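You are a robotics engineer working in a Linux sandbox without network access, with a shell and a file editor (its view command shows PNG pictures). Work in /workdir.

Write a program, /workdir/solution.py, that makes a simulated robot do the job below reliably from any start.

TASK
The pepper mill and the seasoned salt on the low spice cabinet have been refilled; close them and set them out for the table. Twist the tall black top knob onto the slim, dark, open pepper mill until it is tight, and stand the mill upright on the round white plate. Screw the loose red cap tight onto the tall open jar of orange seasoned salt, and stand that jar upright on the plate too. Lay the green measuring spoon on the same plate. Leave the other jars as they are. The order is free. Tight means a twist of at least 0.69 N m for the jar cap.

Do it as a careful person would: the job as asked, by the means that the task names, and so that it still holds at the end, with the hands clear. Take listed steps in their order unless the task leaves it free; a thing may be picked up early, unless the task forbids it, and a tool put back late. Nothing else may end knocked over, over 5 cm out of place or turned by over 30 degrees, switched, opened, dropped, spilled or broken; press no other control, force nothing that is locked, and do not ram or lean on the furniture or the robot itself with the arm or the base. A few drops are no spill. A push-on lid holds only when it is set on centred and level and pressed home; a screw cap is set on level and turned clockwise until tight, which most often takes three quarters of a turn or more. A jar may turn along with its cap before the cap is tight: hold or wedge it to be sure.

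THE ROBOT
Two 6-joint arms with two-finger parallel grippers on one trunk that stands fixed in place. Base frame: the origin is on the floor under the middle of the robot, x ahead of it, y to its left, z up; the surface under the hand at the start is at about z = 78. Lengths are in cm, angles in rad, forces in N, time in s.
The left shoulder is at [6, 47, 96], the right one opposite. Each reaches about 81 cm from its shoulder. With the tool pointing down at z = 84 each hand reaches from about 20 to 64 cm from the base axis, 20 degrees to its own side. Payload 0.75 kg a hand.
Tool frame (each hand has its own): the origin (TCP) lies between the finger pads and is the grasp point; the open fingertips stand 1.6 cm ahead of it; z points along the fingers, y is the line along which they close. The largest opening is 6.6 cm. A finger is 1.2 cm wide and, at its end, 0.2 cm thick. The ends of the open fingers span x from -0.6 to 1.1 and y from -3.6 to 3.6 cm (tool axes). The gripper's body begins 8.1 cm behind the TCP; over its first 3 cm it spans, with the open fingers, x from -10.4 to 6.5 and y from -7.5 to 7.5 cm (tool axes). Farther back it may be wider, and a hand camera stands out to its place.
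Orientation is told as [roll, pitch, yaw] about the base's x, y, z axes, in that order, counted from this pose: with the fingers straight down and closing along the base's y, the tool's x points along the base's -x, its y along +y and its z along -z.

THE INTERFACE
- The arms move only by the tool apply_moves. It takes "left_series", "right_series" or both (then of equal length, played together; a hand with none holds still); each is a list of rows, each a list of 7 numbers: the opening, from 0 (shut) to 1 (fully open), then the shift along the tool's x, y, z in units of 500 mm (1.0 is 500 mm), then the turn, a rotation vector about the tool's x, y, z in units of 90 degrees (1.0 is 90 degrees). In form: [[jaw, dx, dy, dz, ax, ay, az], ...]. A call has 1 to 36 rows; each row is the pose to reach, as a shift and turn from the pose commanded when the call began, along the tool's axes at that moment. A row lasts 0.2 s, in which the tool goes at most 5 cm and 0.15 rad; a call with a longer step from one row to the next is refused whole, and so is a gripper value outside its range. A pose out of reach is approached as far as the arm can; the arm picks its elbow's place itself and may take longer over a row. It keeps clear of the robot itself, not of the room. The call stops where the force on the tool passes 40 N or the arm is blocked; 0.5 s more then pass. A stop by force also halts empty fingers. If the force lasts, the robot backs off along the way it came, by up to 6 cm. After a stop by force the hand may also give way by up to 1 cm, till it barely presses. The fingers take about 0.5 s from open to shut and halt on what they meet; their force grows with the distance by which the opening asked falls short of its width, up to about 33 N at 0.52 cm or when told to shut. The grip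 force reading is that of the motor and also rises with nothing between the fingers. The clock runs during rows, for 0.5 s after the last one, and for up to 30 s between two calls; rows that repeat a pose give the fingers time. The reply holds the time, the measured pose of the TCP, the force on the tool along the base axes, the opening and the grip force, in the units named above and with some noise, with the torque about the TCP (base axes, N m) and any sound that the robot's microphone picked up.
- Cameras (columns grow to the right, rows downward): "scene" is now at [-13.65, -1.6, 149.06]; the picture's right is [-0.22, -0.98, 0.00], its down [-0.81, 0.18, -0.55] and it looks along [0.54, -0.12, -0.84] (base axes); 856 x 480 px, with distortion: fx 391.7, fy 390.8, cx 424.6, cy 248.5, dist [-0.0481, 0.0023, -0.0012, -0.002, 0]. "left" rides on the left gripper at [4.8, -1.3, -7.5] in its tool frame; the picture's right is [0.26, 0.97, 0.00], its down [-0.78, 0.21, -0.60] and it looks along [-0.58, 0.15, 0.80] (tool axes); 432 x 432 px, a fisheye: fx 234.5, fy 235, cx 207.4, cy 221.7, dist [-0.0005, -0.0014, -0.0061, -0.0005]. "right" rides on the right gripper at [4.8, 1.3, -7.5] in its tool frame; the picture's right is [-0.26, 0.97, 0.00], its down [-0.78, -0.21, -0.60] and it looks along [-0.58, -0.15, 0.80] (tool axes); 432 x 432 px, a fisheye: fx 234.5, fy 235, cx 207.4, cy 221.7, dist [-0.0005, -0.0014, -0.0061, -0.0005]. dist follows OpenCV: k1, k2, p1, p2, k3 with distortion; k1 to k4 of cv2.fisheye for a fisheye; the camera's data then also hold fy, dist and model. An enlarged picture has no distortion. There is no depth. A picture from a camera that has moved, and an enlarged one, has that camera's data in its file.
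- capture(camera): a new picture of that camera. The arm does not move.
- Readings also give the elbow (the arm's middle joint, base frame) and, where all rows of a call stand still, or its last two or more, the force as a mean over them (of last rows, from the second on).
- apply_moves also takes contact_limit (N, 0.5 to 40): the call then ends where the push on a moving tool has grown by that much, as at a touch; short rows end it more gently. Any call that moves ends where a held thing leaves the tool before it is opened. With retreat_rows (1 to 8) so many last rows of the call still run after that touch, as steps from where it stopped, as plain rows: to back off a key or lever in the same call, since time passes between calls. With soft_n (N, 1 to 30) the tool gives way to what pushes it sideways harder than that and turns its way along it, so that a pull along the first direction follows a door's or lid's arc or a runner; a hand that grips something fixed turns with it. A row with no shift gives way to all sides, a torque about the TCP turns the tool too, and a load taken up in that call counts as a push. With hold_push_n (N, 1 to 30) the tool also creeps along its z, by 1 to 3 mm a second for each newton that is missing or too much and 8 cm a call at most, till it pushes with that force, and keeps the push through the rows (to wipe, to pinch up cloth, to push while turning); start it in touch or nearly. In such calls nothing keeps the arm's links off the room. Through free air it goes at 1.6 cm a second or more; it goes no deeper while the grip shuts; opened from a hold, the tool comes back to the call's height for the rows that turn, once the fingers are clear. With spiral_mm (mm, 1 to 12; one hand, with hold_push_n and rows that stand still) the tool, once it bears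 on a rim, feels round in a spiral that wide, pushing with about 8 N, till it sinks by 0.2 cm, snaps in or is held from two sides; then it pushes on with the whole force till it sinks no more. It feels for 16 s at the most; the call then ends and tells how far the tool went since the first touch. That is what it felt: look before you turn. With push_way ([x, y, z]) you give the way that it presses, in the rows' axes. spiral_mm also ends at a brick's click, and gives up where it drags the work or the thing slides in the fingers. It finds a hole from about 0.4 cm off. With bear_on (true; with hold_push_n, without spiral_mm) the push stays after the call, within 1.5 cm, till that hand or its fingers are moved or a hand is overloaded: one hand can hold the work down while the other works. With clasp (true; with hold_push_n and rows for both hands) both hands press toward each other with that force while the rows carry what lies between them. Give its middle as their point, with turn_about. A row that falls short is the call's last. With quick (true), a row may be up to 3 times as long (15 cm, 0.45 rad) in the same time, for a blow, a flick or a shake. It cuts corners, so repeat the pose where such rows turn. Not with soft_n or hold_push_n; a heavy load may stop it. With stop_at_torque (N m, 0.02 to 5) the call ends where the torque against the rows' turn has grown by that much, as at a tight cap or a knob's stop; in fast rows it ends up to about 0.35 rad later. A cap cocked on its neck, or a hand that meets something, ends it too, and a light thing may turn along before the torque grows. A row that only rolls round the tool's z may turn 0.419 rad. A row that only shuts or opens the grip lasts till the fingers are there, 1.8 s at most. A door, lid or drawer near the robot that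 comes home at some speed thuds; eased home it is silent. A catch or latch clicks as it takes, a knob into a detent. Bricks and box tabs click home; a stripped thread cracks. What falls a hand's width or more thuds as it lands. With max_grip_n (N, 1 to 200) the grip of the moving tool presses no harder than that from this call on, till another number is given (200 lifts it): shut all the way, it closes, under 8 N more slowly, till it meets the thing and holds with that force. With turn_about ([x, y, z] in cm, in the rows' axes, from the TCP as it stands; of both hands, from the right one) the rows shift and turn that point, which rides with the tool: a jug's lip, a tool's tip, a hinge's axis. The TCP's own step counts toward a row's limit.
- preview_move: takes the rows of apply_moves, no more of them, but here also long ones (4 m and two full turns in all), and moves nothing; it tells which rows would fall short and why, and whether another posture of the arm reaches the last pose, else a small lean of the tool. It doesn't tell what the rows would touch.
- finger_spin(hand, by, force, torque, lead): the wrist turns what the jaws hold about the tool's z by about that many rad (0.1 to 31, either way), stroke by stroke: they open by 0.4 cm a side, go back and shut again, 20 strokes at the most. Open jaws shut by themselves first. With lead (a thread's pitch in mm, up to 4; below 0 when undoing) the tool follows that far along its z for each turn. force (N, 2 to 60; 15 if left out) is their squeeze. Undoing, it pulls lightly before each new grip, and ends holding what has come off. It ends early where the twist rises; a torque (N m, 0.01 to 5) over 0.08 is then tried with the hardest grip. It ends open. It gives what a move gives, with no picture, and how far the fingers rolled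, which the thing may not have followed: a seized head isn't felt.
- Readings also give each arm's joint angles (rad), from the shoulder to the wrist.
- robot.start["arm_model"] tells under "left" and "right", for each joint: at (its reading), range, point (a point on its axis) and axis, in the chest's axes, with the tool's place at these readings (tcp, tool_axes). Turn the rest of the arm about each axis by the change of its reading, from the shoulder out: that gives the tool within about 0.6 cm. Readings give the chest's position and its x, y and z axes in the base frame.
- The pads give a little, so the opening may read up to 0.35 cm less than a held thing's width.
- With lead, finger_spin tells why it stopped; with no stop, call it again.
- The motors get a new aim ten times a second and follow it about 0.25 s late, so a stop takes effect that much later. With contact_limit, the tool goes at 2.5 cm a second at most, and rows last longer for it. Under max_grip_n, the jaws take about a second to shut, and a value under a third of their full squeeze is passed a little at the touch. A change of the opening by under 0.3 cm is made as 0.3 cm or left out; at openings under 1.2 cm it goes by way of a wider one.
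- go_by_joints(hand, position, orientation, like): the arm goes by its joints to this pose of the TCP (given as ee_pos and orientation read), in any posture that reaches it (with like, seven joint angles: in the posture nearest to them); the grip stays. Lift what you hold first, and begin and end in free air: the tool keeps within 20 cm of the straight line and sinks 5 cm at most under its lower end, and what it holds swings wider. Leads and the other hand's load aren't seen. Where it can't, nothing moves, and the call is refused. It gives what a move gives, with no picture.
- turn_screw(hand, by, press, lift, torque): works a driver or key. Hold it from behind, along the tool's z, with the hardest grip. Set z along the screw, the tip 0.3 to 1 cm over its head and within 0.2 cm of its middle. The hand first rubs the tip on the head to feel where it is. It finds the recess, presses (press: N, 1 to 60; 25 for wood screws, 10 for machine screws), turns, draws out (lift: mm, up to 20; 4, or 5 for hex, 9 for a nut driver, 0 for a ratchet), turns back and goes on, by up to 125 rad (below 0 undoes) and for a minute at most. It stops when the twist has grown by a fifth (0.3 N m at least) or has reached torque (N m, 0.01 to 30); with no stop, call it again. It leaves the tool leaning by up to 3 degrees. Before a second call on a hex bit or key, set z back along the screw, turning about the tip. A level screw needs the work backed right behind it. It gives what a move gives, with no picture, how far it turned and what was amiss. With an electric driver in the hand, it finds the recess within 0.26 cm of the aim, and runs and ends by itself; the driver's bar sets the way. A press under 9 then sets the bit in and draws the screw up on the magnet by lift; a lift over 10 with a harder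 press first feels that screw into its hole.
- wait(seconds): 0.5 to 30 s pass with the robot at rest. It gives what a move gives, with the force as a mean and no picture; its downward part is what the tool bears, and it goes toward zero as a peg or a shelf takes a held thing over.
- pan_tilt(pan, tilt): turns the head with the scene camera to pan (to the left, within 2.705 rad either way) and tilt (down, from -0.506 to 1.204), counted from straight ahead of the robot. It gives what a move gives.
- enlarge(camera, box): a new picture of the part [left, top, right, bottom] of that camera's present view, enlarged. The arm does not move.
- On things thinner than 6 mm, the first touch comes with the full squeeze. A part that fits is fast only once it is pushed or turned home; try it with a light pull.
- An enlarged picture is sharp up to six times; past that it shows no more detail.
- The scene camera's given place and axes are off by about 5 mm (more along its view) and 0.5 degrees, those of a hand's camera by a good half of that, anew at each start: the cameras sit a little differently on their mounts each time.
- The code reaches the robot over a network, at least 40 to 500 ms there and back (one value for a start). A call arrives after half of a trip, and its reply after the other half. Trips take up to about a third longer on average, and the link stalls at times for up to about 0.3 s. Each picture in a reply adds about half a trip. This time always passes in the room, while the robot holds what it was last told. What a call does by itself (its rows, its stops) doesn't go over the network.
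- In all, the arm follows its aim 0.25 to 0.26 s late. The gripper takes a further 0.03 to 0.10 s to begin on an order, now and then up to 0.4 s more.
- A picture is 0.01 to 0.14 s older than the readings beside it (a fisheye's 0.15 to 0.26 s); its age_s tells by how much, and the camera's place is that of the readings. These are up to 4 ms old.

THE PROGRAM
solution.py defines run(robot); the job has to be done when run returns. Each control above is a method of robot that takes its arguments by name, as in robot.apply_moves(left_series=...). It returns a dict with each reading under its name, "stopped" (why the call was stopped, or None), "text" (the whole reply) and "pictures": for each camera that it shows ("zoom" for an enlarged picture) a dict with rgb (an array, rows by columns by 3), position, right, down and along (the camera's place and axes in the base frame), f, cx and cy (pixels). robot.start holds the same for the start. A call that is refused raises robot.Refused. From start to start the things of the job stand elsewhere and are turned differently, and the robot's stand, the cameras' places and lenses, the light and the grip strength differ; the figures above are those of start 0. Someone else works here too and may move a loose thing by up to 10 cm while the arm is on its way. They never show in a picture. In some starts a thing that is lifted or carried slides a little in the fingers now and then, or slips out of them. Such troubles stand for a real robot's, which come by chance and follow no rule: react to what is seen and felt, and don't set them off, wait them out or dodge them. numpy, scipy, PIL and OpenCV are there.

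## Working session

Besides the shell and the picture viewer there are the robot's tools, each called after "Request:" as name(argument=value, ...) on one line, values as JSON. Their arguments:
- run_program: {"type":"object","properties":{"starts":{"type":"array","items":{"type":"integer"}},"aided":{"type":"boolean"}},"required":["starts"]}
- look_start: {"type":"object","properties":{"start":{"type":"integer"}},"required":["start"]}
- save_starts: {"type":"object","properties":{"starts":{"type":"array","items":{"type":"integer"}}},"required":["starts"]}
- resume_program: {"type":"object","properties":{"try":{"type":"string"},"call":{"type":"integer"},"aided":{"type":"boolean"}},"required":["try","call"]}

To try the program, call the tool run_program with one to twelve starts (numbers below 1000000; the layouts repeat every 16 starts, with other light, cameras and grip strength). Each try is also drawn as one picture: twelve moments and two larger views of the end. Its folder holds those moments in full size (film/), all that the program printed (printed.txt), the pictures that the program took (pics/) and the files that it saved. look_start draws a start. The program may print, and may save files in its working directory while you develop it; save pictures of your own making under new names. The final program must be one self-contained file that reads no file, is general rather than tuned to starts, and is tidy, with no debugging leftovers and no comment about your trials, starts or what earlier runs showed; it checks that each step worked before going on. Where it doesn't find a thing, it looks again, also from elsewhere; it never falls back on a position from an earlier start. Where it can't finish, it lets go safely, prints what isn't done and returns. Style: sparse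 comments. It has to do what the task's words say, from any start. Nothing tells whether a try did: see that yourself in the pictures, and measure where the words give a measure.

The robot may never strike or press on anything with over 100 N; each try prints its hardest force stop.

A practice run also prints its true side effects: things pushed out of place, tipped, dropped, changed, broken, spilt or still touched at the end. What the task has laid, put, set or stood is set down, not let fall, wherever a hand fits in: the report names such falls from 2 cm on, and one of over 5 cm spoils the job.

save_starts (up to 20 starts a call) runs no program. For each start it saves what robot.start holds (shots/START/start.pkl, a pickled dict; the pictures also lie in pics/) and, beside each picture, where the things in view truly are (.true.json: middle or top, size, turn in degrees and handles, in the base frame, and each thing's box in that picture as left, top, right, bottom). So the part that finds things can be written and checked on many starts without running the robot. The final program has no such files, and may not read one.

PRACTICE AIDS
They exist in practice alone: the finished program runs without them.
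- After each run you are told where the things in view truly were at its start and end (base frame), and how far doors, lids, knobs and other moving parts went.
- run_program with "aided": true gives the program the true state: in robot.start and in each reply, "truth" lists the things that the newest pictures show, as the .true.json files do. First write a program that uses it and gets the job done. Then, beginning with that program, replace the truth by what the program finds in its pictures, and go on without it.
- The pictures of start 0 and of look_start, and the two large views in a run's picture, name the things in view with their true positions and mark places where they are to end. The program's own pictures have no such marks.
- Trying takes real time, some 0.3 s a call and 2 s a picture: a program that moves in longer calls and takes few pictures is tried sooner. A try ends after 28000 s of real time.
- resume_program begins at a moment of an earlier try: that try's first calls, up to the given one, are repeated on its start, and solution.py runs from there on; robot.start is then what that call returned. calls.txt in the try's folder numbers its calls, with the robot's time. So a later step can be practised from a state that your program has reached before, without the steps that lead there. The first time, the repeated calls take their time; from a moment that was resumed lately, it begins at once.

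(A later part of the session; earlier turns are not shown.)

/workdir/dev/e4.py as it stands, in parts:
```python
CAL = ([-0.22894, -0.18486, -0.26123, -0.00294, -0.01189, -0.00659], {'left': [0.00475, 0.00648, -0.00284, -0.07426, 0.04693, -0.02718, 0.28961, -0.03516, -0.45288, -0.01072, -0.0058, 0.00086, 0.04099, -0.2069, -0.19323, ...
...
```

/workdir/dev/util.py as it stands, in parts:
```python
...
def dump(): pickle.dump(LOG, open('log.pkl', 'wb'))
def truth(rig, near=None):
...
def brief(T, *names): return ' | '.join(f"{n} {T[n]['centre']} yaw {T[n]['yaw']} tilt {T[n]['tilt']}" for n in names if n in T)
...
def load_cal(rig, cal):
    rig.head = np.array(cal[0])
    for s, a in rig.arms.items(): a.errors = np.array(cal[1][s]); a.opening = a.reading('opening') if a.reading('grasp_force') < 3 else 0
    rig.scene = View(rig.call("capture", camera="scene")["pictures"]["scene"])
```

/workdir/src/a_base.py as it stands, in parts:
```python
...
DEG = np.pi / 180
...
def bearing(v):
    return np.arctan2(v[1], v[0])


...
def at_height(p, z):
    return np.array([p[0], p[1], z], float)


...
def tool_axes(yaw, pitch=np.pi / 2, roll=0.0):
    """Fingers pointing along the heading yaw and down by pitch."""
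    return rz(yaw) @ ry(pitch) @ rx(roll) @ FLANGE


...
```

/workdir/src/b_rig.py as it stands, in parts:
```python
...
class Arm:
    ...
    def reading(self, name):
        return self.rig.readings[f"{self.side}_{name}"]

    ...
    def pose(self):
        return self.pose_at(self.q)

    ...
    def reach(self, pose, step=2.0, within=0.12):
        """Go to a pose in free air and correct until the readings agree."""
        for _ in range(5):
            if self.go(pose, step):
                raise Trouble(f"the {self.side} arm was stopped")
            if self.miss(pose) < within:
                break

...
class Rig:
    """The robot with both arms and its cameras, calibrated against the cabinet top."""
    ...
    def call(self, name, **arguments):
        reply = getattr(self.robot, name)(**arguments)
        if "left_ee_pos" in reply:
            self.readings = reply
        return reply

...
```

Request:
resume_program(try="006_start13", call=73, aided=true)

```text
start 13: the program ran to its end; ended at 264 s after 84 calls; force stops 0; side effects: seasoned salt/cap is still touched; picture: runs/007_start13/film.png
truly, at the start (base frame, cm): peppercorns jar middle [34.1, -1.2, 84.2], turned 102.0 degrees; dinner plate middle [51.0, 0.0, 79.2], turned -90.0 degrees; seasoned salt jar middle [37.9, 20.1, 86.4], turned 167.0 degrees; teaspoon measure middle [34.6, -21.9, 78.4], turned 17.0 degrees; jar cap middle [45.0, -22.0, 93.5], turned -72.0 degrees; spray cap middle [27.0, -34.0, 97.0], turned -75.0 degrees; jar cap middle [27.0, 2.0, 79.8], turned -90.0 degrees; meat tenderizer jar middle [45.0, -22.0, 86.1], turned -72.0 degrees; jar cap middle [28.0, 17.0, 79.1], turned -90.0 degrees; jar cap middle [53.0, -25.4, 94.5],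 turned -72.0 degrees; cooking spray can middle [27.0, -34.0, 88.0], turned -75.0 degrees; jar cap middle [43.0, -36.8, 97.0], turned -72.0 degrees; onion salt jar middle [63.7, 10.1, 120.5], turned -52.0 degrees; jar cap middle [30.0, -38.9, 89.5], turned -72.0 degrees; ranch mix box middle [62.1, -18.3, 103.3], turned -90.0 degrees; garlic powder jar middle [63.7, -13.7, 105.6], turned -57.0 degrees
truly, at the end (base frame, cm): peppercorns jar middle [34.1, -1.2, 84.2], turned 102.0 degrees; dinner plate middle [51.0, 0.0, 79.2], turned -90.0 degrees; seasoned salt jar middle [37.8, 20.3, 86.4], turned 161.0 degrees; teaspoon measure middle [34.6, -21.9, 78.4], turned 17.0 degrees; jar cap middle [37.9, 20.3, 94.1], turned -131.0 degrees; spray cap middle [27.0, -34.0, 97.0], turned -75.0 degrees; jar cap middle [27.0, 2.0, 79.8], turned -90.0 degrees; jar cap middle [30.0, -38.9, 89.5], turned -72.0 degrees; cooking spray can middle [27.0, -34.0, 88.0], turned -75.0 degrees; jar cap middle [43.0, -36.8, 97.0], turned -72.0 degrees; jar cap middle [33.0, -43.0, 85.7], turned -72.0 degrees; popcorn salt jar middle [30.0, -38.9, 84.1], turned -72.0 degrees; celery salt jar middle [63.7, 5.0, 106.0], turned -45.0 degrees; jar cap middle [45.0, -22.0, 93.5], turned -72.0 degrees; jar cap middle [63.7, 5.0, 111.1], turned -45.0 degrees; allspice jar middle [69.4, 11.2, 105.9], turned -82.0 degrees
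truly, parts that move: wide spice cabinet drawer slides from 0 (shut) to 300 (open) mm: 0 at the start, 0 to 0 on the way, 0 at the end
, -5.3, 26.1] Tz -0.04 o 4.91
   95.6  p [37.58 20.46 96.7 ] yaw 0 F [5.1, -3.7, 31.7] Tz -0.04 o 4.91
   cap [37.9, 19.8, 96.1] yaw 31.0 tilt 2 | salt [38.1, 20.1, 86.5] yaw 166.0 tilt 2
OFF (0, 0) cap [37.8, 20.1, 97.0] yaw 31.0 tilt 3 | salt [37.8, 20.2, 86.4] yaw 166.0 tilt 0
   96.8  p [37.56 20.78 96.68] yaw 0 F [7.4, -6.9, 14.7] Tz -0.08 o 4.91
   96.2  p [37.39 21.04 95.89] yaw 0 F [2.7, -1.8, 7.4] Tz 0.0 o 4.9
   95.6  p [37.41 20.95 95.33] yaw 0 F [2.4, -3.2, 9.5] Tz -0.04 o 4.9
   95.0  p [37.6  20.85 95.07] yaw -0 F [6.8, -6.4, 15.4] Tz -0.1 o 4.9
   94.4  p [37.75 20.83 94.93] yaw -0 F [8.9, -7.6, 22.3] Tz -0.09 o 4.88
   cap [38.1, 20.2, 94.3] yaw 29.0 tilt 0 | salt [38.1, 20.2, 86.4] yaw 167.0 tilt 0
20  p [37.66 20.81 94.85] yaw -20 F [12.3, -9.8, 22.6] Tz -0.05 o 4.88 
40  p [37.39 20.91 94.93] yaw -40 F [0.0, -0.8, 19.3] Tz 0.02 o 4.87 cap [37.7, 20.3, 94.3] yaw -11.0 tilt 1 | salt [37.9, 20.3, 86.4] yaw 167.0 tilt 1
60  p [37.35 20.97 94.87] yaw -60 F [4.1, -4.9, 18.0] Tz 0.05 o 4.87 
80  p [37.41 21.02 94.84] yaw -80 F [2.3, -3.5, 17.6] Tz 0.0 o 4.87 cap [37.8, 20.4, 94.3] yaw -51.0 tilt 1 | salt [37.9, 20.3, 86.4] yaw 166.0 tilt 1
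100  p [37.44 21.03 94.84] yaw -100 F [-0.6, -1.3, 16.4] Tz -0.01 o 4.87 
120  p [37.38 20.98 94.76] yaw -120 F [-7.7, 4.6, 10.1] Tz 0.08 o 4.87 cap [37.8, 20.4, 94.2] yaw -91.0 tilt 1 | salt [37.8, 20.3, 86.4] yaw 161.0 tilt 1
140  p [37.39 20.91 94.79] yaw -140 F [-10.3, 6.3, 12.5] Tz 0.07 o 4.87 
160  p [37.37 20.93 94.75] yaw -160 F [-8.9, 5.5, 14.7] Tz 0.06 o 4.87 cap [37.9, 20.3, 94.1] yaw -131.0 tilt 1 | salt [37.8, 20.3, 86.4] yaw 161.0 tilt 0
t: 262.8
left_ee_pos: [37.31, 19.64, 95.22]
left_orientation: [0.08, -0.038, -2.742]
left_force: [-8.9, 5.5, 14.7]
left_mean force: [-10.04, 4.91, 13.72]
left_ft_torque: [0.06, 0.0, 0.06]
left_opening: 4.87
left_grasp_force: 31.0
left_joint angles: [0.684, 0.202, 0.0, 1.676, 0.077, 1.211, -2.082]
left_elbow: [15.19, 39.51, 124.18]
right_ee_pos: [19.57, -34.42, 113.33]
right_orientation: [0.019, -0.012, -0.008]
right_force: [-0.3, 0.1, 0.2]
right_mean force: [-0.1, 0.19, -0.05]
right_ft_torque: [0.0, -0.04, 0.05]
right_opening: 6.6
right_grasp_force: 0.1
right_joint angles: [0.74, -0.552, 0.0, 1.831, 0.007, 1.841, 0.749]
right_elbow: [-1.9, -54.2, 124.69]
left joints allow a turn about the tool's z of: [0.873, -5.061]
chest position: [-0.02, -0.01, 96.0]
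chest axes: [[1.0, 0.0, 0.0003], [0.0, 1.0, 0.0001], [-0.0003, -0.0001, 1.0]]
head pan, tilt: [-0.002, 0.949]
```

```bash
cd /workdir; ls; ls dev src runs; cat src/a_base.py
```

```text
dev
pics
runs
shots
solution.py
src
start0
dev:
cal.pkl
cam.py
common.py
e1.py
e2.py
e3.py
e4.py
kin.py
lib0.py
m0.png
m1.png
obs_003_start0.pkl
obs_003_start5.pkl
ref.png
t1.py
t2.py
t3.py
t4.py
t5.py
t6.py
t7.py
util.py
z.png

runs:
002_start0
003_start0
003_start5
004_start1
005_start13
006_start13
007_start13

src:
a_base.py
b_rig.py
"""Cap the pepper mill and the salt jar, and set them out on the plate with the spoon.

Lengths are in cm, angles in rad. A pose is (position, 3x3 matrix of the tool's axes).
"""
import cv2
import numpy as np
from scipy import ndimage
from scipy.optimize import least_squares
from scipy.spatial.transform import Rotation

TABLE = 78.0
UP = np.array([0.0, 0.0, 1.0])
DEG = np.pi / 180


class Trouble(Exception):
    """A step did not work out."""


# ---------------------------------------------------------------- geometry

def norm(v):
    return np.linalg.norm(v, axis=-1)


def unit(v):
    v = np.asarray(v, float)
    return v / (norm(v)[..., None] + 1e-12)


def rot(v):
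    return cv2.Rodrigues(np.asarray(v, float))[0]


def rotvec(R):
    return Rotation.from_matrix(R).as_rotvec()


def rx(a):
    c, s = np.cos(a), np.sin(a)
    return np.array([[1, 0, 0], [0, c, -s], [0, s, c]])


def ry(a):
    c, s = np.cos(a), np.sin(a)
    return np.array([[c, 0, s], [0, 1, 0], [-s, 0, c]])


def rz(a):
    c, s = np.cos(a), np.sin(a)
    return np.array([[c, -s, 0], [s, c, 0], [0, 0, 1]])


def heading(a):
    return np.array([np.cos(a), np.sin(a), 0.0])


def bearing(v):
    return np.arctan2(v[1], v[0])


def wrap(a):
    return (a + np.pi) % (2 * np.pi) - np.pi


def at_height(p, z):
    return np.array([p[0], p[1], z], float)


def angle_between(a, b):
    return np.arccos(np.clip(unit(a) @ unit(b), -1, 1))


def turn_onto(a, b):
    return rot(unit(np.cross(a, b)) * angle_between(a, b))


def blend(a, b, t):
    return a[0] + t * (b[0] - a[0]), a[1] @ rot(t * rotvec(a[1].T @ b[1]))


def shifted(pose, by):
    return pose[0] + by, pose[1]


# -------------------------------------------------------------- kinematics

SIDE = {"left": -1, "right": 1}
UPPER_ARM = np.array([5.955, 0.0, 30.0])
FOREARM = 30.0
HAND = 19.975
FLANGE = np.array([[0.0, 0, 1], [0, 1, 0], [-1, 0, 0]])
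Q_LOW = np.array([-2.9, -1.7, 0.68, -1.5, -1.7, -2.9])
Q_HIGH = np.array([2.9, 1.12, 2.9, 1.5, 2.08, 2.9])


def tool_axes(yaw, pitch=np.pi / 2, roll=0.0):
    """Fingers pointing along the heading yaw and down by pitch."""
    return rz(yaw) @ ry(pitch) @ rx(roll) @ FLANGE


def shoulder(side):
    return np.array([6.0, -47.0 * SIDE[side], 96.0])


def forward(side, q):
    """Pose of the tool and place of the elbow."""
    s = SIDE[side]
    upper = rz(s * q[0]) @ ry(q[1])
    elbow = shoulder(side) + upper @ UPPER_ARM
    fore = upper @ ry(q[2] - np.pi / 2)
    R = fore @ rx(s * q[3]) @ ry(q[4]) @ rx(s * q[5]) @ FLANGE
    return elbow + FOREARM * fore[:, 0] + HAND * R[:, 2], R, elbow


def inverse(side, pose):
    """Joint angles with the elbow up and the forearm rolled least, or None out of reach."""
    s, (p, R) = SIDE[side], pose
    d = p - HAND * R[:, 2] - shoulder(side)
    span, upper = norm(d), norm(UPPER_ARM)
    if not 8 < span < upper + FOREARM - 0.01:
        return None
    crook = np.arctan2(UPPER_ARM[0], UPPER_ARM[2])
    lift = np.arccos(d[2] / span) - crook - np.arccos((upper ** 2 + span ** 2 - FOREARM ** 2) / (2 * upper * span))
    bend = np.pi + crook - np.arccos((upper ** 2 + FOREARM ** 2 - span ** 2) / (2 * upper * FOREARM))
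    M = (rz(bearing(d)) @ ry(lift + bend - np.pi / 2)).T @ R @ FLANGE.T
    g = 1.0 if M[2, 0] <= 0 else -1.0
    return np.array([s * bearing(d), lift, bend, s * np.arctan2(g * M[1, 0], -g * M[2, 0]),
                     g * np.arccos(np.clip(M[0, 0], -1, 1)), s * np.arctan2(g * M[0, 1], g * M[0, 2])])


# ----------------------------------------------------------------- cameras

class View:
    """A picture with its lens and pose."""

    def __init__(self, picture):
        self.rgb = picture["rgb"]
        self.p = np.array(picture["position"], float)
        u, _, vt = np.linalg.svd(np.array([picture["right"], picture["down"], picture["along"]], float).T)
        self.R = u @ vt
        self.f = np.array([picture["f"], picture.get("fy", picture["f"])])
        self.c = np.array([picture["cx"], picture["cy"]])
        self.model = picture.get("model")
        self.k = np.array(picture.get("dist", np.zeros(5)), float)

    def posed(self, p, R):
        other = object.__new__(View)
        other.__dict__.update(self.__dict__, p=p, R=R)
        return other

    def _stretch(self, t):
        t2, k = np.minimum(t * t, 1.6), self.k
        return 1 + t2 * (k[0] + t2 * (k[1] + t2 * (k[2] + t2 * k[3])))

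    def project(self, points):
        d = (np.asarray(points, float) - self.p) @ self.R
        if self.model == "fisheye":
            r = np.hypot(d[..., 0], d[..., 1]) + 1e-9
            t = np.arctan2(r, d[..., 2])
            return d[..., :2] * (t * self._stretch(t) / r)[..., None] * self.f + self.c
        xy = d[..., :2] / np.maximum(d[..., 2:], 1e-3)
        if self.model:
            x, y = xy[..., 0], xy[..., 1]
            r2, (k1, k2, p1, p2, k3) = np.minimum(x * x + y * y, 3), self.k
            m = 1 + r2 * (k1 + r2 * (k2 + r2 * k3))
            xy = np.stack([x * m + 2 * p1 * x * y + p2 * (r2 + 2 * x * x),
                           y * m + p1 * (r2 + 2 * y * y) + 2 * p2 * x * y], -1)
        return xy * self.f + self.c

    def rays(self, pixels):
        xy = (np.asarray(pixels, float) - self.c) / self.f
        if self.model == "fisheye":
            r = t = norm(xy) + 1e-9
            for _ in range(6):
                t = r / self._stretch(t)
            d = np.concatenate([xy * (np.sin(t) / r)[..., None], np.cos(t)[..., None]], -1)
        else:
            if self.model:
                xy = cv2.undistortPoints(xy.reshape(-1, 1, 2), np.eye(3), self.k).reshape(xy.shape)
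            d = unit(np.concatenate([xy, np.ones(xy.shape[:-1] + (1,))], -1))
        return d @ self.R.T

    def hit(self, pixels, z):
        d = self.rays(pixels)
        return self.p + d * ((z - self.p[2]) / d[..., 2])[..., None]

    def inside(self, pixels, margin=2):
        h, w = self.rgb.shape[:2]
        ok = (pixels >= margin).all(-1) & (pixels[..., 0] < w - margin) & (pixels[..., 1] < h - margin)
        return ok & (norm(pixels - self.c) < self.f[0]) if self.model == "fisheye" else ok


def sample(image, pixels):
    uv = np.asarray(pixels, np.float32)
    flat = uv if uv.ndim == 3 else uv.reshape(1, -1, 2)
    out = cv2.remap(image, flat[..., 0], flat[..., 1], cv2.INTER_LINEAR, borderValue=0)
    return out.reshape(uv.shape[:-1] + image.shape[2:])


# ---------------------------------------- locating a camera by the top's grain

CELL = 0.1
GRID = np.stack(np.meshgrid(np.arange(17, 72, CELL), np.arange(-48, 34, CELL), [TABLE], indexing="ij"), -1)[:, :, 0]


def grain(view):
    """The view laid flat on the cabinet top: its fine pattern, and where that may be the top."""
    pixels = view.project(GRID)
    rgb = sample(view.rgb, pixels).astype(np.float32)
    grey = np.log(rgb.mean(2) + 5)
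    fine = cv2.GaussianBlur(grey, (0, 0), 1.0) - cv2.GaussianBlur(grey, (0, 0), 4)
    smooth = cv2.GaussianBlur(rgb, (0, 0), 1.5)
    ok = view.inside(pixels) & (np.ptp(smooth, axis=2) < 0.35 * smooth.max(2)) & (np.abs(fine) < 0.25)
    ok = cv2.erode(ok.astype(np.uint8), np.ones((7, 7))) > 0
    return (ok * fine / np.sqrt(cv2.GaussianBlur(fine * fine * ok, (0, 0), 6) + 1e-4)).astype(np.float32), ok


def match_grain(view, chart, search, half):
    """Pairs of a pixel of the view and the point of the chart that looks the same."""
    pattern, ok = grain(view)
    padded = cv2.copyMakeBorder(chart, *[search] * 4, cv2.BORDER_CONSTANT, value=0)
    seen, found = [], []
    for i in range(half, GRID.shape[0] - half, 22):
        for j in range(half, GRID.shape[1] - half, 22):
            patch = np.s_[i - half:i + half, j - half:j + half]
            if not ok[i, j] or ok[patch].mean() < 0.85 or unit(view.p - GRID[i, j])[2] < 0.45:
                continue
            window = padded[i - half:i + half + 2 * search, j - half:j + half + 2 * search]
            m = cv2.matchTemplate(window, pattern[patch], cv2.TM_CCORR) / (2 * half) ** 2
            _, best, _, (b, a) = cv2.minMaxLoc(m)
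            if best > 0.27 and 0 < a < 2 * search and 0 < b < 2 * search:
                da = (m[a - 1, b] - m[a + 1, b]) / (2 * (m[a - 1, b] - 2 * best + m[a + 1, b]))
                db = (m[a, b - 1] - m[a, b + 1]) / (2 * (m[a, b - 1] - 2 * best + m[a, b + 1]))
                seen.append(GRID[i, j] - [CELL / 2, CELL / 2, 0])
                found.append(seen[-1] + CELL * np.array([a + da - search, b + db - search, 0]))
    return view.project(np.reshape(seen, (-1, 3))), np.reshape(found, (-1, 3))


def locate(view, chart):
    """Rays in the camera's axes and the chart points they meet, or None."""
    for search, half in ((50, 20), (10, 16), (4, 16)):
        pixels, points = match_grain(view, chart, search, half)
        if len(points) < 12:
            return None
        if search > 10:
            rays = view.rays(pixels) @ view.R
            good = cv2.solvePnPRansac(points - view.p, rays[:, :2] / rays[:, 2:], np.eye(3), None,
                                      reprojectionError=0.012, iterationsCount=500, flags=cv2.SOLVEPNP_AP3P)[3]
            if good is None or len(good) < 8:
                return None
            pixels, points = pixels[good[:, 0]], points[good[:, 0]]
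        fit = least_squares(lambda x: (view.posed(view.p + x[:3], rot(x[3:]) @ view.R).project(points) - pixels).ravel(),
                            np.zeros(6), loss="cauchy", f_scale=1.0)
        view = view.posed(view.p + fit.x[:3], rot(fit.x[3:]) @ view.R)
    good = np.flatnonzero(norm(fit.fun.reshape(-1, 2)) < 0.8)
    if len(good) < 25:
        return None
    good = good[::len(good) // 90 + 1]
    return view.rays(pixels[good]) @ view.R, points[good]
```

```bash
cd /workdir; cat src/b_rig.py; cat dev/util.py; cat dev/common.py
```

```text
# ------------------------------------------------------------- the robot

FULL_OPENING = 6.6
ARM_SPREAD = np.array([2 * DEG] * 6 + [0.3] * 3 + [0.4 * DEG] * 3 + [0.15] * 3 + [0.15 * DEG] * 3)
HEAD_SPREAD = np.array([0.6] * 3 + [0.5 * DEG] * 3)


def true_joints(side, q, errors):
    """Joint readings corrected for their zero and for the sag under the arm's weight."""
    p, R, elbow = forward(side, q)
    out, base = heading(SIDE[side] * q[0]), shoulder(side)
    wrist = p - HAND * R[:, 2]
    hand = 0.07 * (0.5 * (p + wrist) - wrist) @ out
    fore = hand + 0.11 * (wrist - elbow) @ out
    sag = errors[15:18] * [fore + 0.19 * (elbow - base) @ out - 6, fore - 3, hand * np.cos(q[3])]
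    return q + errors[:6] + [0, sag[0], sag[1], 0, sag[2], 0]


def true_camera(side, q, view, errors):
    p0, R0, _ = forward(side, q)
    p, R, _ = forward(side, true_joints(side, q, errors))
    return p + errors[12:15] + R @ (R0.T @ (view.p - p0) + errors[6:9]), R @ rot(errors[9:12]) @ R0.T @ view.R


class Arm:
    """One arm, moved by true poses; it allows for the errors of its readings and for friction."""

    def __init__(self, rig, side):
        self.rig, self.side = rig, side
        self.errors = np.zeros(len(ARM_SPREAD))
        self.opening = FULL_OPENING
        self.load = None
        self.lag = {1: np.array([1, 3, 5, 3, 2, 2]) / 1e3, -1: np.array([-3, -24, -8, 0, -4, -2]) / 1e3}
        self.commanded = self.q

    def reading(self, name):
        return self.rig.readings[f"{self.side}_{name}"]

    @property
    def q(self):
        return np.delete(self.reading("joint angles"), 2)

    def pose_at(self, q):
        p, R, _ = forward(self.side, true_joints(self.side, q, self.errors))
        return p + self.errors[12:15], R

    @property
    def pose(self):
        return self.pose_at(self.q)

    def joints(self, pose):
        """The readings at which the tool truly has this pose, or None."""
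        q = inverse(self.side, shifted(pose, -self.errors[12:15]))
        if q is None:
            return None
        q = 2 * q - true_joints(self.side, q, self.errors)
        return q if (q > Q_LOW).all() and (q < Q_HIGH).all() else None

    def between(self, a, b, step):
        (p0, R0, _), (p1, R1, _) = forward(self.side, a), forward(self.side, b)
        n = int(max(norm(p1 - p0) / step, np.abs(b - a).sum() / (0.06 * step + 0.03),
                    norm(rotvec(R0.T @ R1)) / 0.09)) + 1
        return [a + (b - a) * (i + 1) / n for i in range(n)]

    def line(self, start, end, step=2.0):
        n = int(max(norm(end[0] - start[0]) / step, norm(rotvec(start[1].T @ end[1])) / 0.2)) + 1
        path = [self.joints(blend(start, end, (i + 1) / n)) for i in range(n)]
        return None if any(q is None for q in path) else path

    def send(self, aims, **options):
        """Play joint aims as rows; gives the reason for a stop, or None."""
        p0, R0, _ = forward(self.side, self.commanded)
        rows = []
        for q in aims:
            p, R, _ = forward(self.side, q)
            rows.append([self.opening / FULL_OPENING, *(R0.T @ (p - p0) / 50), *(rotvec(R0.T @ R) / (np.pi / 2))])
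        reply = self.rig.call("apply_moves", **{f"{self.side}_series": np.round(rows, 6).tolist()}, **options)
        self.commanded = self.q if reply["stopped"] else aims[-1]
        return reply["stopped"]

    def follow(self, path, step=2.5, settle=2, **options):
        """Go through these joint readings, each joint led by the lag it shows in its direction."""
        fine, last = [], self.q
        for q in path:
            fine += self.between(last, q, step)
            last = q
        lead, way, last, aims = self.commanded - self.q, np.zeros(6), self.q, []
        start = last
        for q in fine:
            for sign, pick in ((1, np.maximum), (-1, np.minimum)):
                going = sign * (q - last) > 0.0012
                lead = np.where(going, pick(lead, self.lag[sign]) if len(fine) < 3 else self.lag[sign], lead)
                way = np.where(going, np.where(way * sign > 0, way, 0) + q - last, way)
            aims.append(q + lead)
            last = q
        for i in range(0, len(aims), 32):
            part = aims[i:i + 32]
            stopped = self.send(part + part[-1:] * (settle if i + 32 >= len(aims) else 0), **options)
            if stopped:
                return stopped
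        lag = self.commanded - self.q
        if settle and np.abs(self.q - last).max() < 0.02:
            for sign in (1, -1):
                self.lag[sign] = np.where(sign * way > 0.012, 0.4 * self.lag[sign] + 0.6 * lag, self.lag[sign])
        return None

    def go(self, pose, step=2.0, **options):
        path = self.line(self.pose, pose, step)
        if path is None:
            raise Trouble(f"the {self.side} hand can't reach {np.round(pose[0], 1)}")
        return self.follow(path, step, **options)

    def miss(self, pose):
        p, R = self.pose
        return max(norm(pose[0] - p), 10 * norm(rotvec(R.T @ pose[1])))

    def reach(self, pose, step=2.0, within=0.12):
        """Go to a pose in free air and correct until the readings agree."""
        for _ in range(5):
            if self.go(pose, step):
                raise Trouble(f"the {self.side} arm was stopped")
            if self.miss(pose) < within:
                break

    def jaws(self, opening, force=200):
        self.opening = min(opening, FULL_OPENING)
        self.send([self.commanded] * 3, max_grip_n=force)
        return self.reading("opening")


class Rig:
    """The robot with both arms and its cameras, calibrated against the cabinet top."""

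    def __init__(self, robot):
        self.robot = robot
        self.readings = robot.start
        self.arms = {side: Arm(self, side) for side in SIDE}
        self.head = np.zeros(6)
        self.scene = self.chart = None
        self.sightings = []

    def call(self, name, **arguments):
        reply = getattr(self.robot, name)(**arguments)
        if "left_ee_pos" in reply:
            self.readings = reply
        return reply

    def true_scene(self, view, head=None):
        head = self.head if head is None else head
        return view.posed(view.p + view.R @ head[:3], view.R @ rot(head[3:]))

    def aim_head(self, pan, tilt):
        self.call("pan_tilt", pan=pan, tilt=tilt)
        self.scene = View(self.call("capture", camera="scene")["pictures"]["scene"])

    def zoom(self, point, times):
        """An enlarged scene picture round a point, as the camera gives it."""
        h, w = self.scene.rgb.shape[:2]
        half = np.array([w, h]) / (2 * times)
        centre = np.clip(self.true_scene(self.scene).project(point), half, [w, h] - half)
        box = [int(round(v)) for v in (*(centre - half), *(centre + half))]
        return View(self.call("enlarge", camera="scene", box=box)["pictures"]["zoom"])

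    def make_chart(self, views):
        self.chart, self.chart_view = np.zeros(GRID.shape[:2], np.float32), views[0]
        for view in views:
            pattern, ok = grain(view)
            self.chart[ok] = pattern[ok]

    def hand_picture(self, arm):
        self.call("wait", seconds=0.5)
        return View(self.call("capture", camera=arm.side)["pictures"][arm.side]), arm.q

    def sight(self, arm, view, q):
        """Keep what a hand's picture tells about that arm's errors."""
        pairs = locate(view, self.chart)
        if pairs is not None:
            rays, points = pairs
            self.sightings.append((arm.side, q, view, rays, (points - self.chart_view.p) @ self.chart_view.R))
        return pairs is not None

    def calibrate(self):
        n = len(ARM_SPREAD)
        spread = np.r_[HEAD_SPREAD, ARM_SPREAD, ARM_SPREAD]
        place = {"left": slice(6, 6 + n), "right": slice(6 + n, 6 + 2 * n)}

        def misfit(x, sighting):
            side, q, view, rays, chart_rays = sighting
            scene = self.true_scene(self.chart_view, x[:6])
            d = chart_rays @ scene.R.T
            p, R = true_camera(side, q, view, x[place[side]])
            seen = unit((scene.p + d * (TABLE - scene.p[2]) / d[:, 2:] - p) @ R)
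            return (seen - rays).ravel() * 3000 / np.sqrt(len(rays))

        x = np.r_[self.head, self.arms["left"].errors, self.arms["right"].errors]
        for _ in range(3):
            H, g = np.diag(spread ** -2.0), x / spread ** 2
            for sighting in self.sightings:
                r = misfit(x, sighting)
                J = np.zeros((len(r), len(x)))
                for i in np.r_[0:6, place[sighting[0]]]:
                    J[:, i] = (misfit(x + 1e-5 * (np.arange(len(x)) == i), sighting) - r) / 1e-5
                H, g = H + J.T @ J, g + J.T @ r
            x = x - np.linalg.solve(H, g)
        self.head = x[:6]
        for side, arm in self.arms.items():
            arm.errors = x[place[side]]
        return [norm(misfit(x, s)) for s in self.sightings]


def parked(side):
    return np.array([20.0, -34.0 * SIDE[side], 113.0]), tool_axes(0.0)


SURVEY_POSES = [((28, 12, 105), 0, 90, 0), ((28, 10, 105), 0, 90, -80), ((32, 4, 106), -58, 65, 40),
                ((42, -8, 109), -57, 25, 160), ((32, 10, 110), -55, 5, 160), ((33, 14, 106), -50, 80, 110)]


def self_calibrate(rig):
    for arm in rig.arms.values():
        arm.go(shifted(arm.pose, 4 * UP), settle=0)
        arm.follow([arm.joints(parked(arm.side))])
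    rig.aim_head(0.0, 0.95)
    views = [rig.zoom([40, -5, TABLE], 2.2), rig.zoom([33, 10, TABLE], 3.8), rig.zoom([33, -16, TABLE], 3.8)]
    rig.make_chart(views)
    for arm in rig.arms.values():
        s = -SIDE[arm.side]
        for (x, y, z), yaw, pitch, roll in SURVEY_POSES:
            arm.follow([arm.joints((np.array([x, s * y, z], float), tool_axes(s * yaw * DEG, pitch * DEG, s * roll * DEG)))], 3.0)
            rig.sight(arm, *rig.hand_picture(arm))
        arm.follow([arm.joints(parked(arm.side))], 3.0)
    return rig.calibrate(), views


import pickle
np.set_printoptions(precision=2, suppress=True, linewidth=200)
LOG = []
def tidy(r): return {k: v for k, v in r.items() if k != 'pictures'}
def keep(tag, rig, view, **kw):
    LOG.append(dict(tag=tag, view=dict(view.__dict__), r=tidy(rig.readings), **kw))
def dump(): pickle.dump(LOG, open('log.pkl', 'wb'))
def truth(rig, near=None):
    if near is not None:
        h, w = 480, 856
    r = rig.call('capture', camera='scene'); out = {}
    for t in r['truth']:
        n = t['name']
        if n == 'jar cap': n = {51: 'cap', 50: 'cap', 33: 'knob'}.get(int(round(10 * t['size'][0])), 'other')
        out[{'peppercorns jar': 'mill', 'seasoned salt jar': 'salt', 'dinner plate': 'plate', 'teaspoon measure': 'spoon'}.get(n, n)] = t
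    return out
def brief(T, *names): return ' | '.join(f"{n} {T[n]['centre']} yaw {T[n]['yaw']} tilt {T[n]['tilt']}" for n in names if n in T)
def state(arm):
    p, R = arm.pose
    return f"{arm.side} p {p} z {np.round(R[:,2]/DEG,1)} yaw {bearing(-R[:,0])/DEG:.1f} F {arm.reading('force')} T {arm.reading('ft_torque')} open {arm.reading('opening')} grip {arm.reading('grasp_force')}"
def save_cal(rig):
    pickle.dump((rig.head, {s: (a.errors, a.lag) for s, a in rig.arms.items()}), open('cal.pkl', 'wb'))
    print('CAL =', repr((np.round(rig.head, 5).tolist(), {s: np.round(a.errors, 5).tolist() for s, a in rig.arms.items()})))
def load_cal(rig, cal):
    rig.head = np.array(cal[0])
    for s, a in rig.arms.items(): a.errors = np.array(cal[1][s]); a.opening = a.reading('opening') if a.reading('grasp_force') < 3 else 0
    rig.scene = View(rig.call("capture", camera="scene")["pictures"]["scene"])
import json,pickle,glob,sys
from PIL import Image
for f in sorted(glob.glob('/workdir/src/[a-z]_*.py')): exec(compile(open(f).read(),f,'exec'))
np.set_printoptions(precision=2,suppress=True,linewidth=200)
def loadpic(path):
    d=json.load(open(path+'.json')); d['rgb']=np.array(Image.open(path+'.png').convert('RGB')); return View(d)
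def asview(d):
    v=object.__new__(View); v.__dict__.update(d); return v
def save(im,name='dev/z.png'): Image.fromarray(np.clip(im,0,255).astype('uint8')).save(name)
```

```bash
cd /workdir; cat dev/e3.py; cat dev/e4.py; cat runs/007_start13/printed.txt | cut -c1-260
```

```text
def run(robot):
    try: main(robot)
    finally: dump()
def main(robot):
    rig = Rig(robot); L, Rr = rig.arms['left'], rig.arms['right']
    fit, views = self_calibrate(rig); print(np.array(fit)); save_cal(rig)
    for v in views: keep('map', rig, rig.true_scene(v))
    for s in rig.sightings: keep('hand', rig, s[2].posed(*true_camera(s[0], s[1], s[2], rig.arms[s[0]].errors)), side=s[0])
    T = truth(rig); print(brief(T, 'cap', 'salt'))
    c = np.array(T['cap']['centre']); j = np.array(T['salt']['centre']); R = tool_axes(-125 * DEG)
    L.follow([L.joints((at_height(c, 100), R))])
    L.reach((at_height(c, 86), R)); print(state(L))
    v, q = rig.hand_picture(L); keep('hover', rig, v.posed(*true_camera('left', q, v, L.errors)), pose=L.pose)
    L.reach((at_height(c, 80.1), R), 1.0); print(state(L))
    L.jaws(0); print(state(L), brief(truth(rig), 'cap'))
    L.reach((at_height(c, 99), R)); print(state(L), brief(truth(rig), 'cap'))
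    R = tool_axes(0)
    L.reach((at_height(j, 99), R)); L.reach((at_height(j, 97.6), R)); print(state(L), brief(truth(rig), 'cap', 'salt'))
    v, q = rig.hand_picture(L); keep('over', rig, v.posed(*true_camera('left', q, v, L.errors)), pose=L.pose)
    keep('over', rig, rig.true_scene(rig.zoom(at_height(j, 93), 6)), pose=L.pose)
    print(L.lag)
CAL = ([-0.22894, -0.18486, -0.26123, -0.00294, -0.01189, -0.00659], {'left': [0.00475, 0.00648, -0.00284, -0.07426, 0.04693, -0.02718, 0.28961, -0.03516, -0.45288, -0.01072, -0.0058, 0.00086, 0.04099, -0.2069, -0.19323, -0.00067, 0.00204, 0.00017], 'right': [0.03152, 0.01316, -0.01861, -0.04516, -0.01412, -0.06281, -0.26198, 0.05537, -0.06974, 0.00435, -0.0043, -0.0029, -0.0409, 0.19259, -0.14146, -0.00077, 0.002, 0.00053]})
def run(robot):
    try: main(robot)
    finally: dump()
def short(arm):
    p,R=arm.pose; return f"p {p} yaw {bearing(-R[:,0])/DEG:.0f} F {arm.reading('force')} Tz {arm.reading('ft_torque')[2]} o {arm.reading('opening')}"
def main(robot):
    rig = Rig(robot); rig.call('wait',seconds=0.5); L, Rr = rig.arms['left'], rig.arms['right']
    for a in (L,Rr): a.commanded=a.q
    load_cal(rig,CAL); R=tool_axes(0)
    for off in ((0,0),(0,0.2),(0.35,0),(0,-0.5),(0,0)):
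        T=truth(rig); d=np.array(T['salt']['centre'])-T['cap']['centre']; p=L.pose[0]+[d[0]+off[0],d[1]+off[1],0]
        L.reach((at_height(p,97.6),R),1.0); print('OFF',off,brief(truth(rig),'cap','salt'))
        for z in (96.8,96.2,95.6,95.0,94.4):
            s=L.go((at_height(p,z),R),0.4); print('  ',z,s or '',short(L))
            if L.pose[0][2]>z+0.7: break
        print('  ',brief(truth(rig),'cap','salt'))
        if off!=(0,0) or 'again' in locals(): pass
        if off==(0,0) and 'again' in locals(): break
        again=1
        L.reach((at_height(L.pose[0],98.2),R),1.0)
    keep('on', rig, rig.true_scene(rig.zoom(at_height(p, 93), 6)), pose=L.pose)
    for k in range(1,9):
        s=L.go((at_height(p,94.6),tool_axes(-k*20*DEG)),0.6); print(k*20,s or '',short(L), brief(truth(rig),'cap','salt') if k%2==0 else '')
    keep('on', rig, rig.true_scene(rig.zoom(at_height(p, 93), 6)), pose=L.pose)
    print(rig.readings['text'])
OFF (0, 0) cap [37.9, 20.0, 96.7] yaw 35.0 tilt 1 | salt [37.9, 20.1, 86.4] yaw 167.0 tilt 0
   96.8  p [37.43 20.67 96.88] yaw -0 F [2.1, -1.7, 7.0] Tz -0.01 o 4.93
   96.2  p [37.59 20.64 96.82] yaw 0 F [6.8, -7.3, 22.8] Tz -0.01 o 4.93
   95.6  p [37.81 20.78 96.73] yaw 0 F [6.5, -7.0, 29.6] Tz -0.01 o 4.94
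   cap [38.1, 20.1, 95.9] yaw 35.0 tilt 2 | salt [38.0, 20.1, 86.4] yaw 168.0 tilt 1
OFF (0, 0.2) cap [37.9, 20.3, 96.8] yaw 35.0 tilt 1 | salt [37.9, 20.1, 86.4] yaw 167.0 tilt 0
   96.8  p [37.55 20.99 96.84] yaw -0 F [0.8, 0.5, 10.9] Tz -0.12 o 4.94
   96.2  p [37.62 20.73 96.79] yaw -0 F [3.9, -2.2, 20.0] Tz -0.09 o 4.94
   95.6  p [37.66 20.59 96.73] yaw -0 F [2.1, -2.0, 20.7] Tz -0.06 o 4.93
   cap [38.1, 19.9, 95.9] yaw 34.0 tilt 1 | salt [38.0, 19.9, 86.4] yaw 167.0 tilt 1
OFF (0.35, 0) cap [38.3, 20.1, 96.7] yaw 34.0 tilt 3 | salt [37.9, 20.1, 86.4] yaw 167.0 tilt 0
   96.8  p [37.84 20.77 96.74] yaw -0 F [3.9, -1.9, 11.1] Tz -0.08 o 4.93
   96.2  p [38.01 20.6  96.56] yaw 0 F [6.2, -5.1, 15.6] Tz -0.02 o 4.93
   95.6  p [38.05 20.74 95.93] yaw 0 F [8.0, -6.0, 17.0] Tz -0.08 o 4.93
   95.0  p [38.05 20.66 95.87] yaw -0 F [9.1, -5.8, 23.0] Tz -0.07 o 4.93
   cap [38.5, 20.0, 95.1] yaw 33.0 tilt 23 | salt [38.0, 20.1, 86.4] yaw 166.0 tilt 0
OFF (0, -0.5) cap [37.8, 19.7, 96.9] yaw 33.0 tilt 24 | salt [37.9, 20.1, 86.4] yaw 166.0 tilt 1
   96.8  p [37.41 20.36 97.17] yaw -0 F [3.9, -1.8, 16.6] Tz -0.09 o 4.92
   96.2  p [37.5  20.47 96.82] yaw -0 F [8.3, -5.3, 26.1] Tz -0.04 o 4.91
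   95.6  p [37.58 20.46 96.7 ] yaw 0 F [5.1, -3.7, 31.7] Tz -0.04 o 4.91
   cap [37.9, 19.8, 96.1] yaw 31.0 tilt 2 | salt [38.1, 20.1, 86.5] yaw 166.0 tilt 2
OFF (0, 0) cap [37.8, 20.1, 97.0] yaw 31.0 tilt 3 | salt [37.8, 20.2, 86.4] yaw 166.0 tilt 0
   96.8  p [37.56 20.78 96.68] yaw 0 F [7.4, -6.9, 14.7] Tz -0.08 o 4.91
   96.2  p [37.39 21.04 95.89] yaw 0 F [2.7, -1.8, 7.4] Tz 0.0 o 4.9
   95.6  p [37.41 20.95 95.33] yaw 0 F [2.4, -3.2, 9.5] Tz -0.04 o 4.9
   95.0  p [37.6  20.85 95.07] yaw -0 F [6.8, -6.4, 15.4] Tz -0.1 o 4.9
   94.4  p [37.75 20.83 94.93] yaw -0 F [8.9, -7.6, 22.3] Tz -0.09 o 4.88
   cap [38.1, 20.2, 94.3] yaw 29.0 tilt 0 | salt [38.1, 20.2, 86.4] yaw 167.0 tilt 0
20  p [37.66 20.81 94.85] yaw -20 F [12.3, -9.8, 22.6] Tz -0.05 o 4.88 
40  p [37.39 20.91 94.93] yaw -40 F [0.0, -0.8, 19.3] Tz 0.02 o 4.87 cap [37.7, 20.3, 94.3] yaw -11.0 tilt 1 | salt [37.9, 20.3, 86.4] yaw 167.0 tilt 1
60  p [37.35 20.97 94.87] yaw -60 F [4.1, -4.9, 18.0] Tz 0.05 o 4.87 
80  p [37.41 21.02 94.84] yaw -80 F [2.3, -3.5, 17.6] Tz 0.0 o 4.87 cap [37.8, 20.4, 94.3] yaw -51.0 tilt 1 | salt [37.9, 20.3, 86.4] yaw 166.0 tilt 1
100  p [37.44 21.03 94.84] yaw -100 F [-0.6, -1.3, 16.4] Tz -0.01 o 4.87 
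120  p [37.38 20.98 94.76] yaw -120 F [-7.7, 4.6, 10.1] Tz 0.08 o 4.87 cap [37.8, 20.4, 94.2] yaw -91.0 tilt 1 | salt [37.8, 20.3, 86.4] yaw 161.0 tilt 1
140  p [37.39 20.91 94.79] yaw -140 F [-10.3, 6.3, 12.5] Tz 0.07 o 4.87 
160  p [37.37 20.93 94.75] yaw -160 F [-8.9, 5.5, 14.7] Tz 0.06 o 4.87 cap [37.9, 20.3, 94.1] yaw -131.0 tilt 1 | salt [37.8, 20.3, 86.4] yaw 161.0 tilt 0
t: 262.8
left_ee_pos: [37.31, 19.64, 95.22]
left_orientation: [0.08, -0.038, -2.742]
left_force: [-8.9, 5.5, 14.7]
left_mean force: [-10.04, 4.91, 13.72]
left_ft_torque: [0.06, 0.0, 0.06]
left_opening: 4.87
left_grasp_force: 31.0
left_joint angles: [0.684, 0.202, 0.0, 1.676, 0.077, 1.211, -2.082]
left_elbow: [15.19, 39.51, 124.18]
right_ee_pos: [19.57, -34.42, 113.33]
right_orientation: [0.019, -0.012, -0.008]
right_force: [-0.3, 0.1, 0.2]
right_mean force: [-0.1, 0.19, -0.05]
right_ft_torque: [0.0, -0.04, 0.05]
right_opening: 6.6
right_grasp_force: 0.1
right_joint angles: [0.74, -0.552, 0.0, 1.831, 0.007, 1.841, 0.749]
right_elbow: [-1.9, -54.2, 124.69]
left joints allow a turn about the tool's z of: [0.873, -5.061]
chest position: [-0.02, -0.01, 96.0]
chest axes: [[1.0, 0.0, 0.0003], [0.0, 1.0, 0.0001], [-0.0003, -0.0001, 1.0]]
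head pan, tilt: [-0.002, 0.949]
```

```bash
cd /workdir; head -1 dev/e4.py > dev/cal13.py; cat > dev/e5.py <<'EOF'
def run(robot):
    try: main(robot)
    finally: dump()
def short(arm):
    p,R=arm.pose; return f"p {p} yaw {bearing(-R[:,0])/DEG:.0f} F {arm.reading('force')} Tz {arm.reading('ft_torque')[2]} o {arm.reading('opening')}"
def extra(r): return ' / '.join(l for l in r['text'].split('\n') if not l.startswith(('left_','right_','chest','head','left j','right j')))
def main(robot):
    rig = Rig(robot); rig.call('wait',seconds=0.5); L, Rr = rig.arms['left'], rig.arms['right']
    for a in (L,Rr): a.commanded=a.q
    load_cal(rig,CAL); R=tool_axes(0)
    for off in ((0,0),(0,0.2),(0.25,0),(-0.2,-0.2),(0.1,0.1)):
        T=truth(rig); d=np.array(T['salt']['centre'])-T['cap']['centre']; p=L.pose[0]+[d[0]+off[0],d[1]+off[1],0]
        L.reach((at_height(p,97.6),R),1.0); L.reach((at_height(p,97.0),R),1.0); print('OFF',off,brief(truth(rig),'cap','salt'))
        r=rig.call('apply_moves',left_series=[[0,0,0,0,0,0,0]]*10,hold_push_n=8,spiral_mm=4)
        print('  ',r['stopped'],extra(r)); L.commanded=L.q
        print('  ',short(L),brief(truth(rig),'cap','salt'))
        if off!=(0.1,0.1): L.reach((at_height(L.pose[0],98.2),R),1.0)
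    print(list(r.keys()))
    for k in range(3):
        r=rig.call('finger_spin',hand='left',by=3.0,force=20,torque=1.0,lead=3)
        print('  ',r['stopped'],extra(r)); print('  ',short(L),brief(truth(rig),'cap','salt'))
    print(list(r.keys()))
EOF
cat src/a_base.py src/b_rig.py dev/util.py dev/cal13.py dev/e5.py > solution.py
```

```text
(no output)
```

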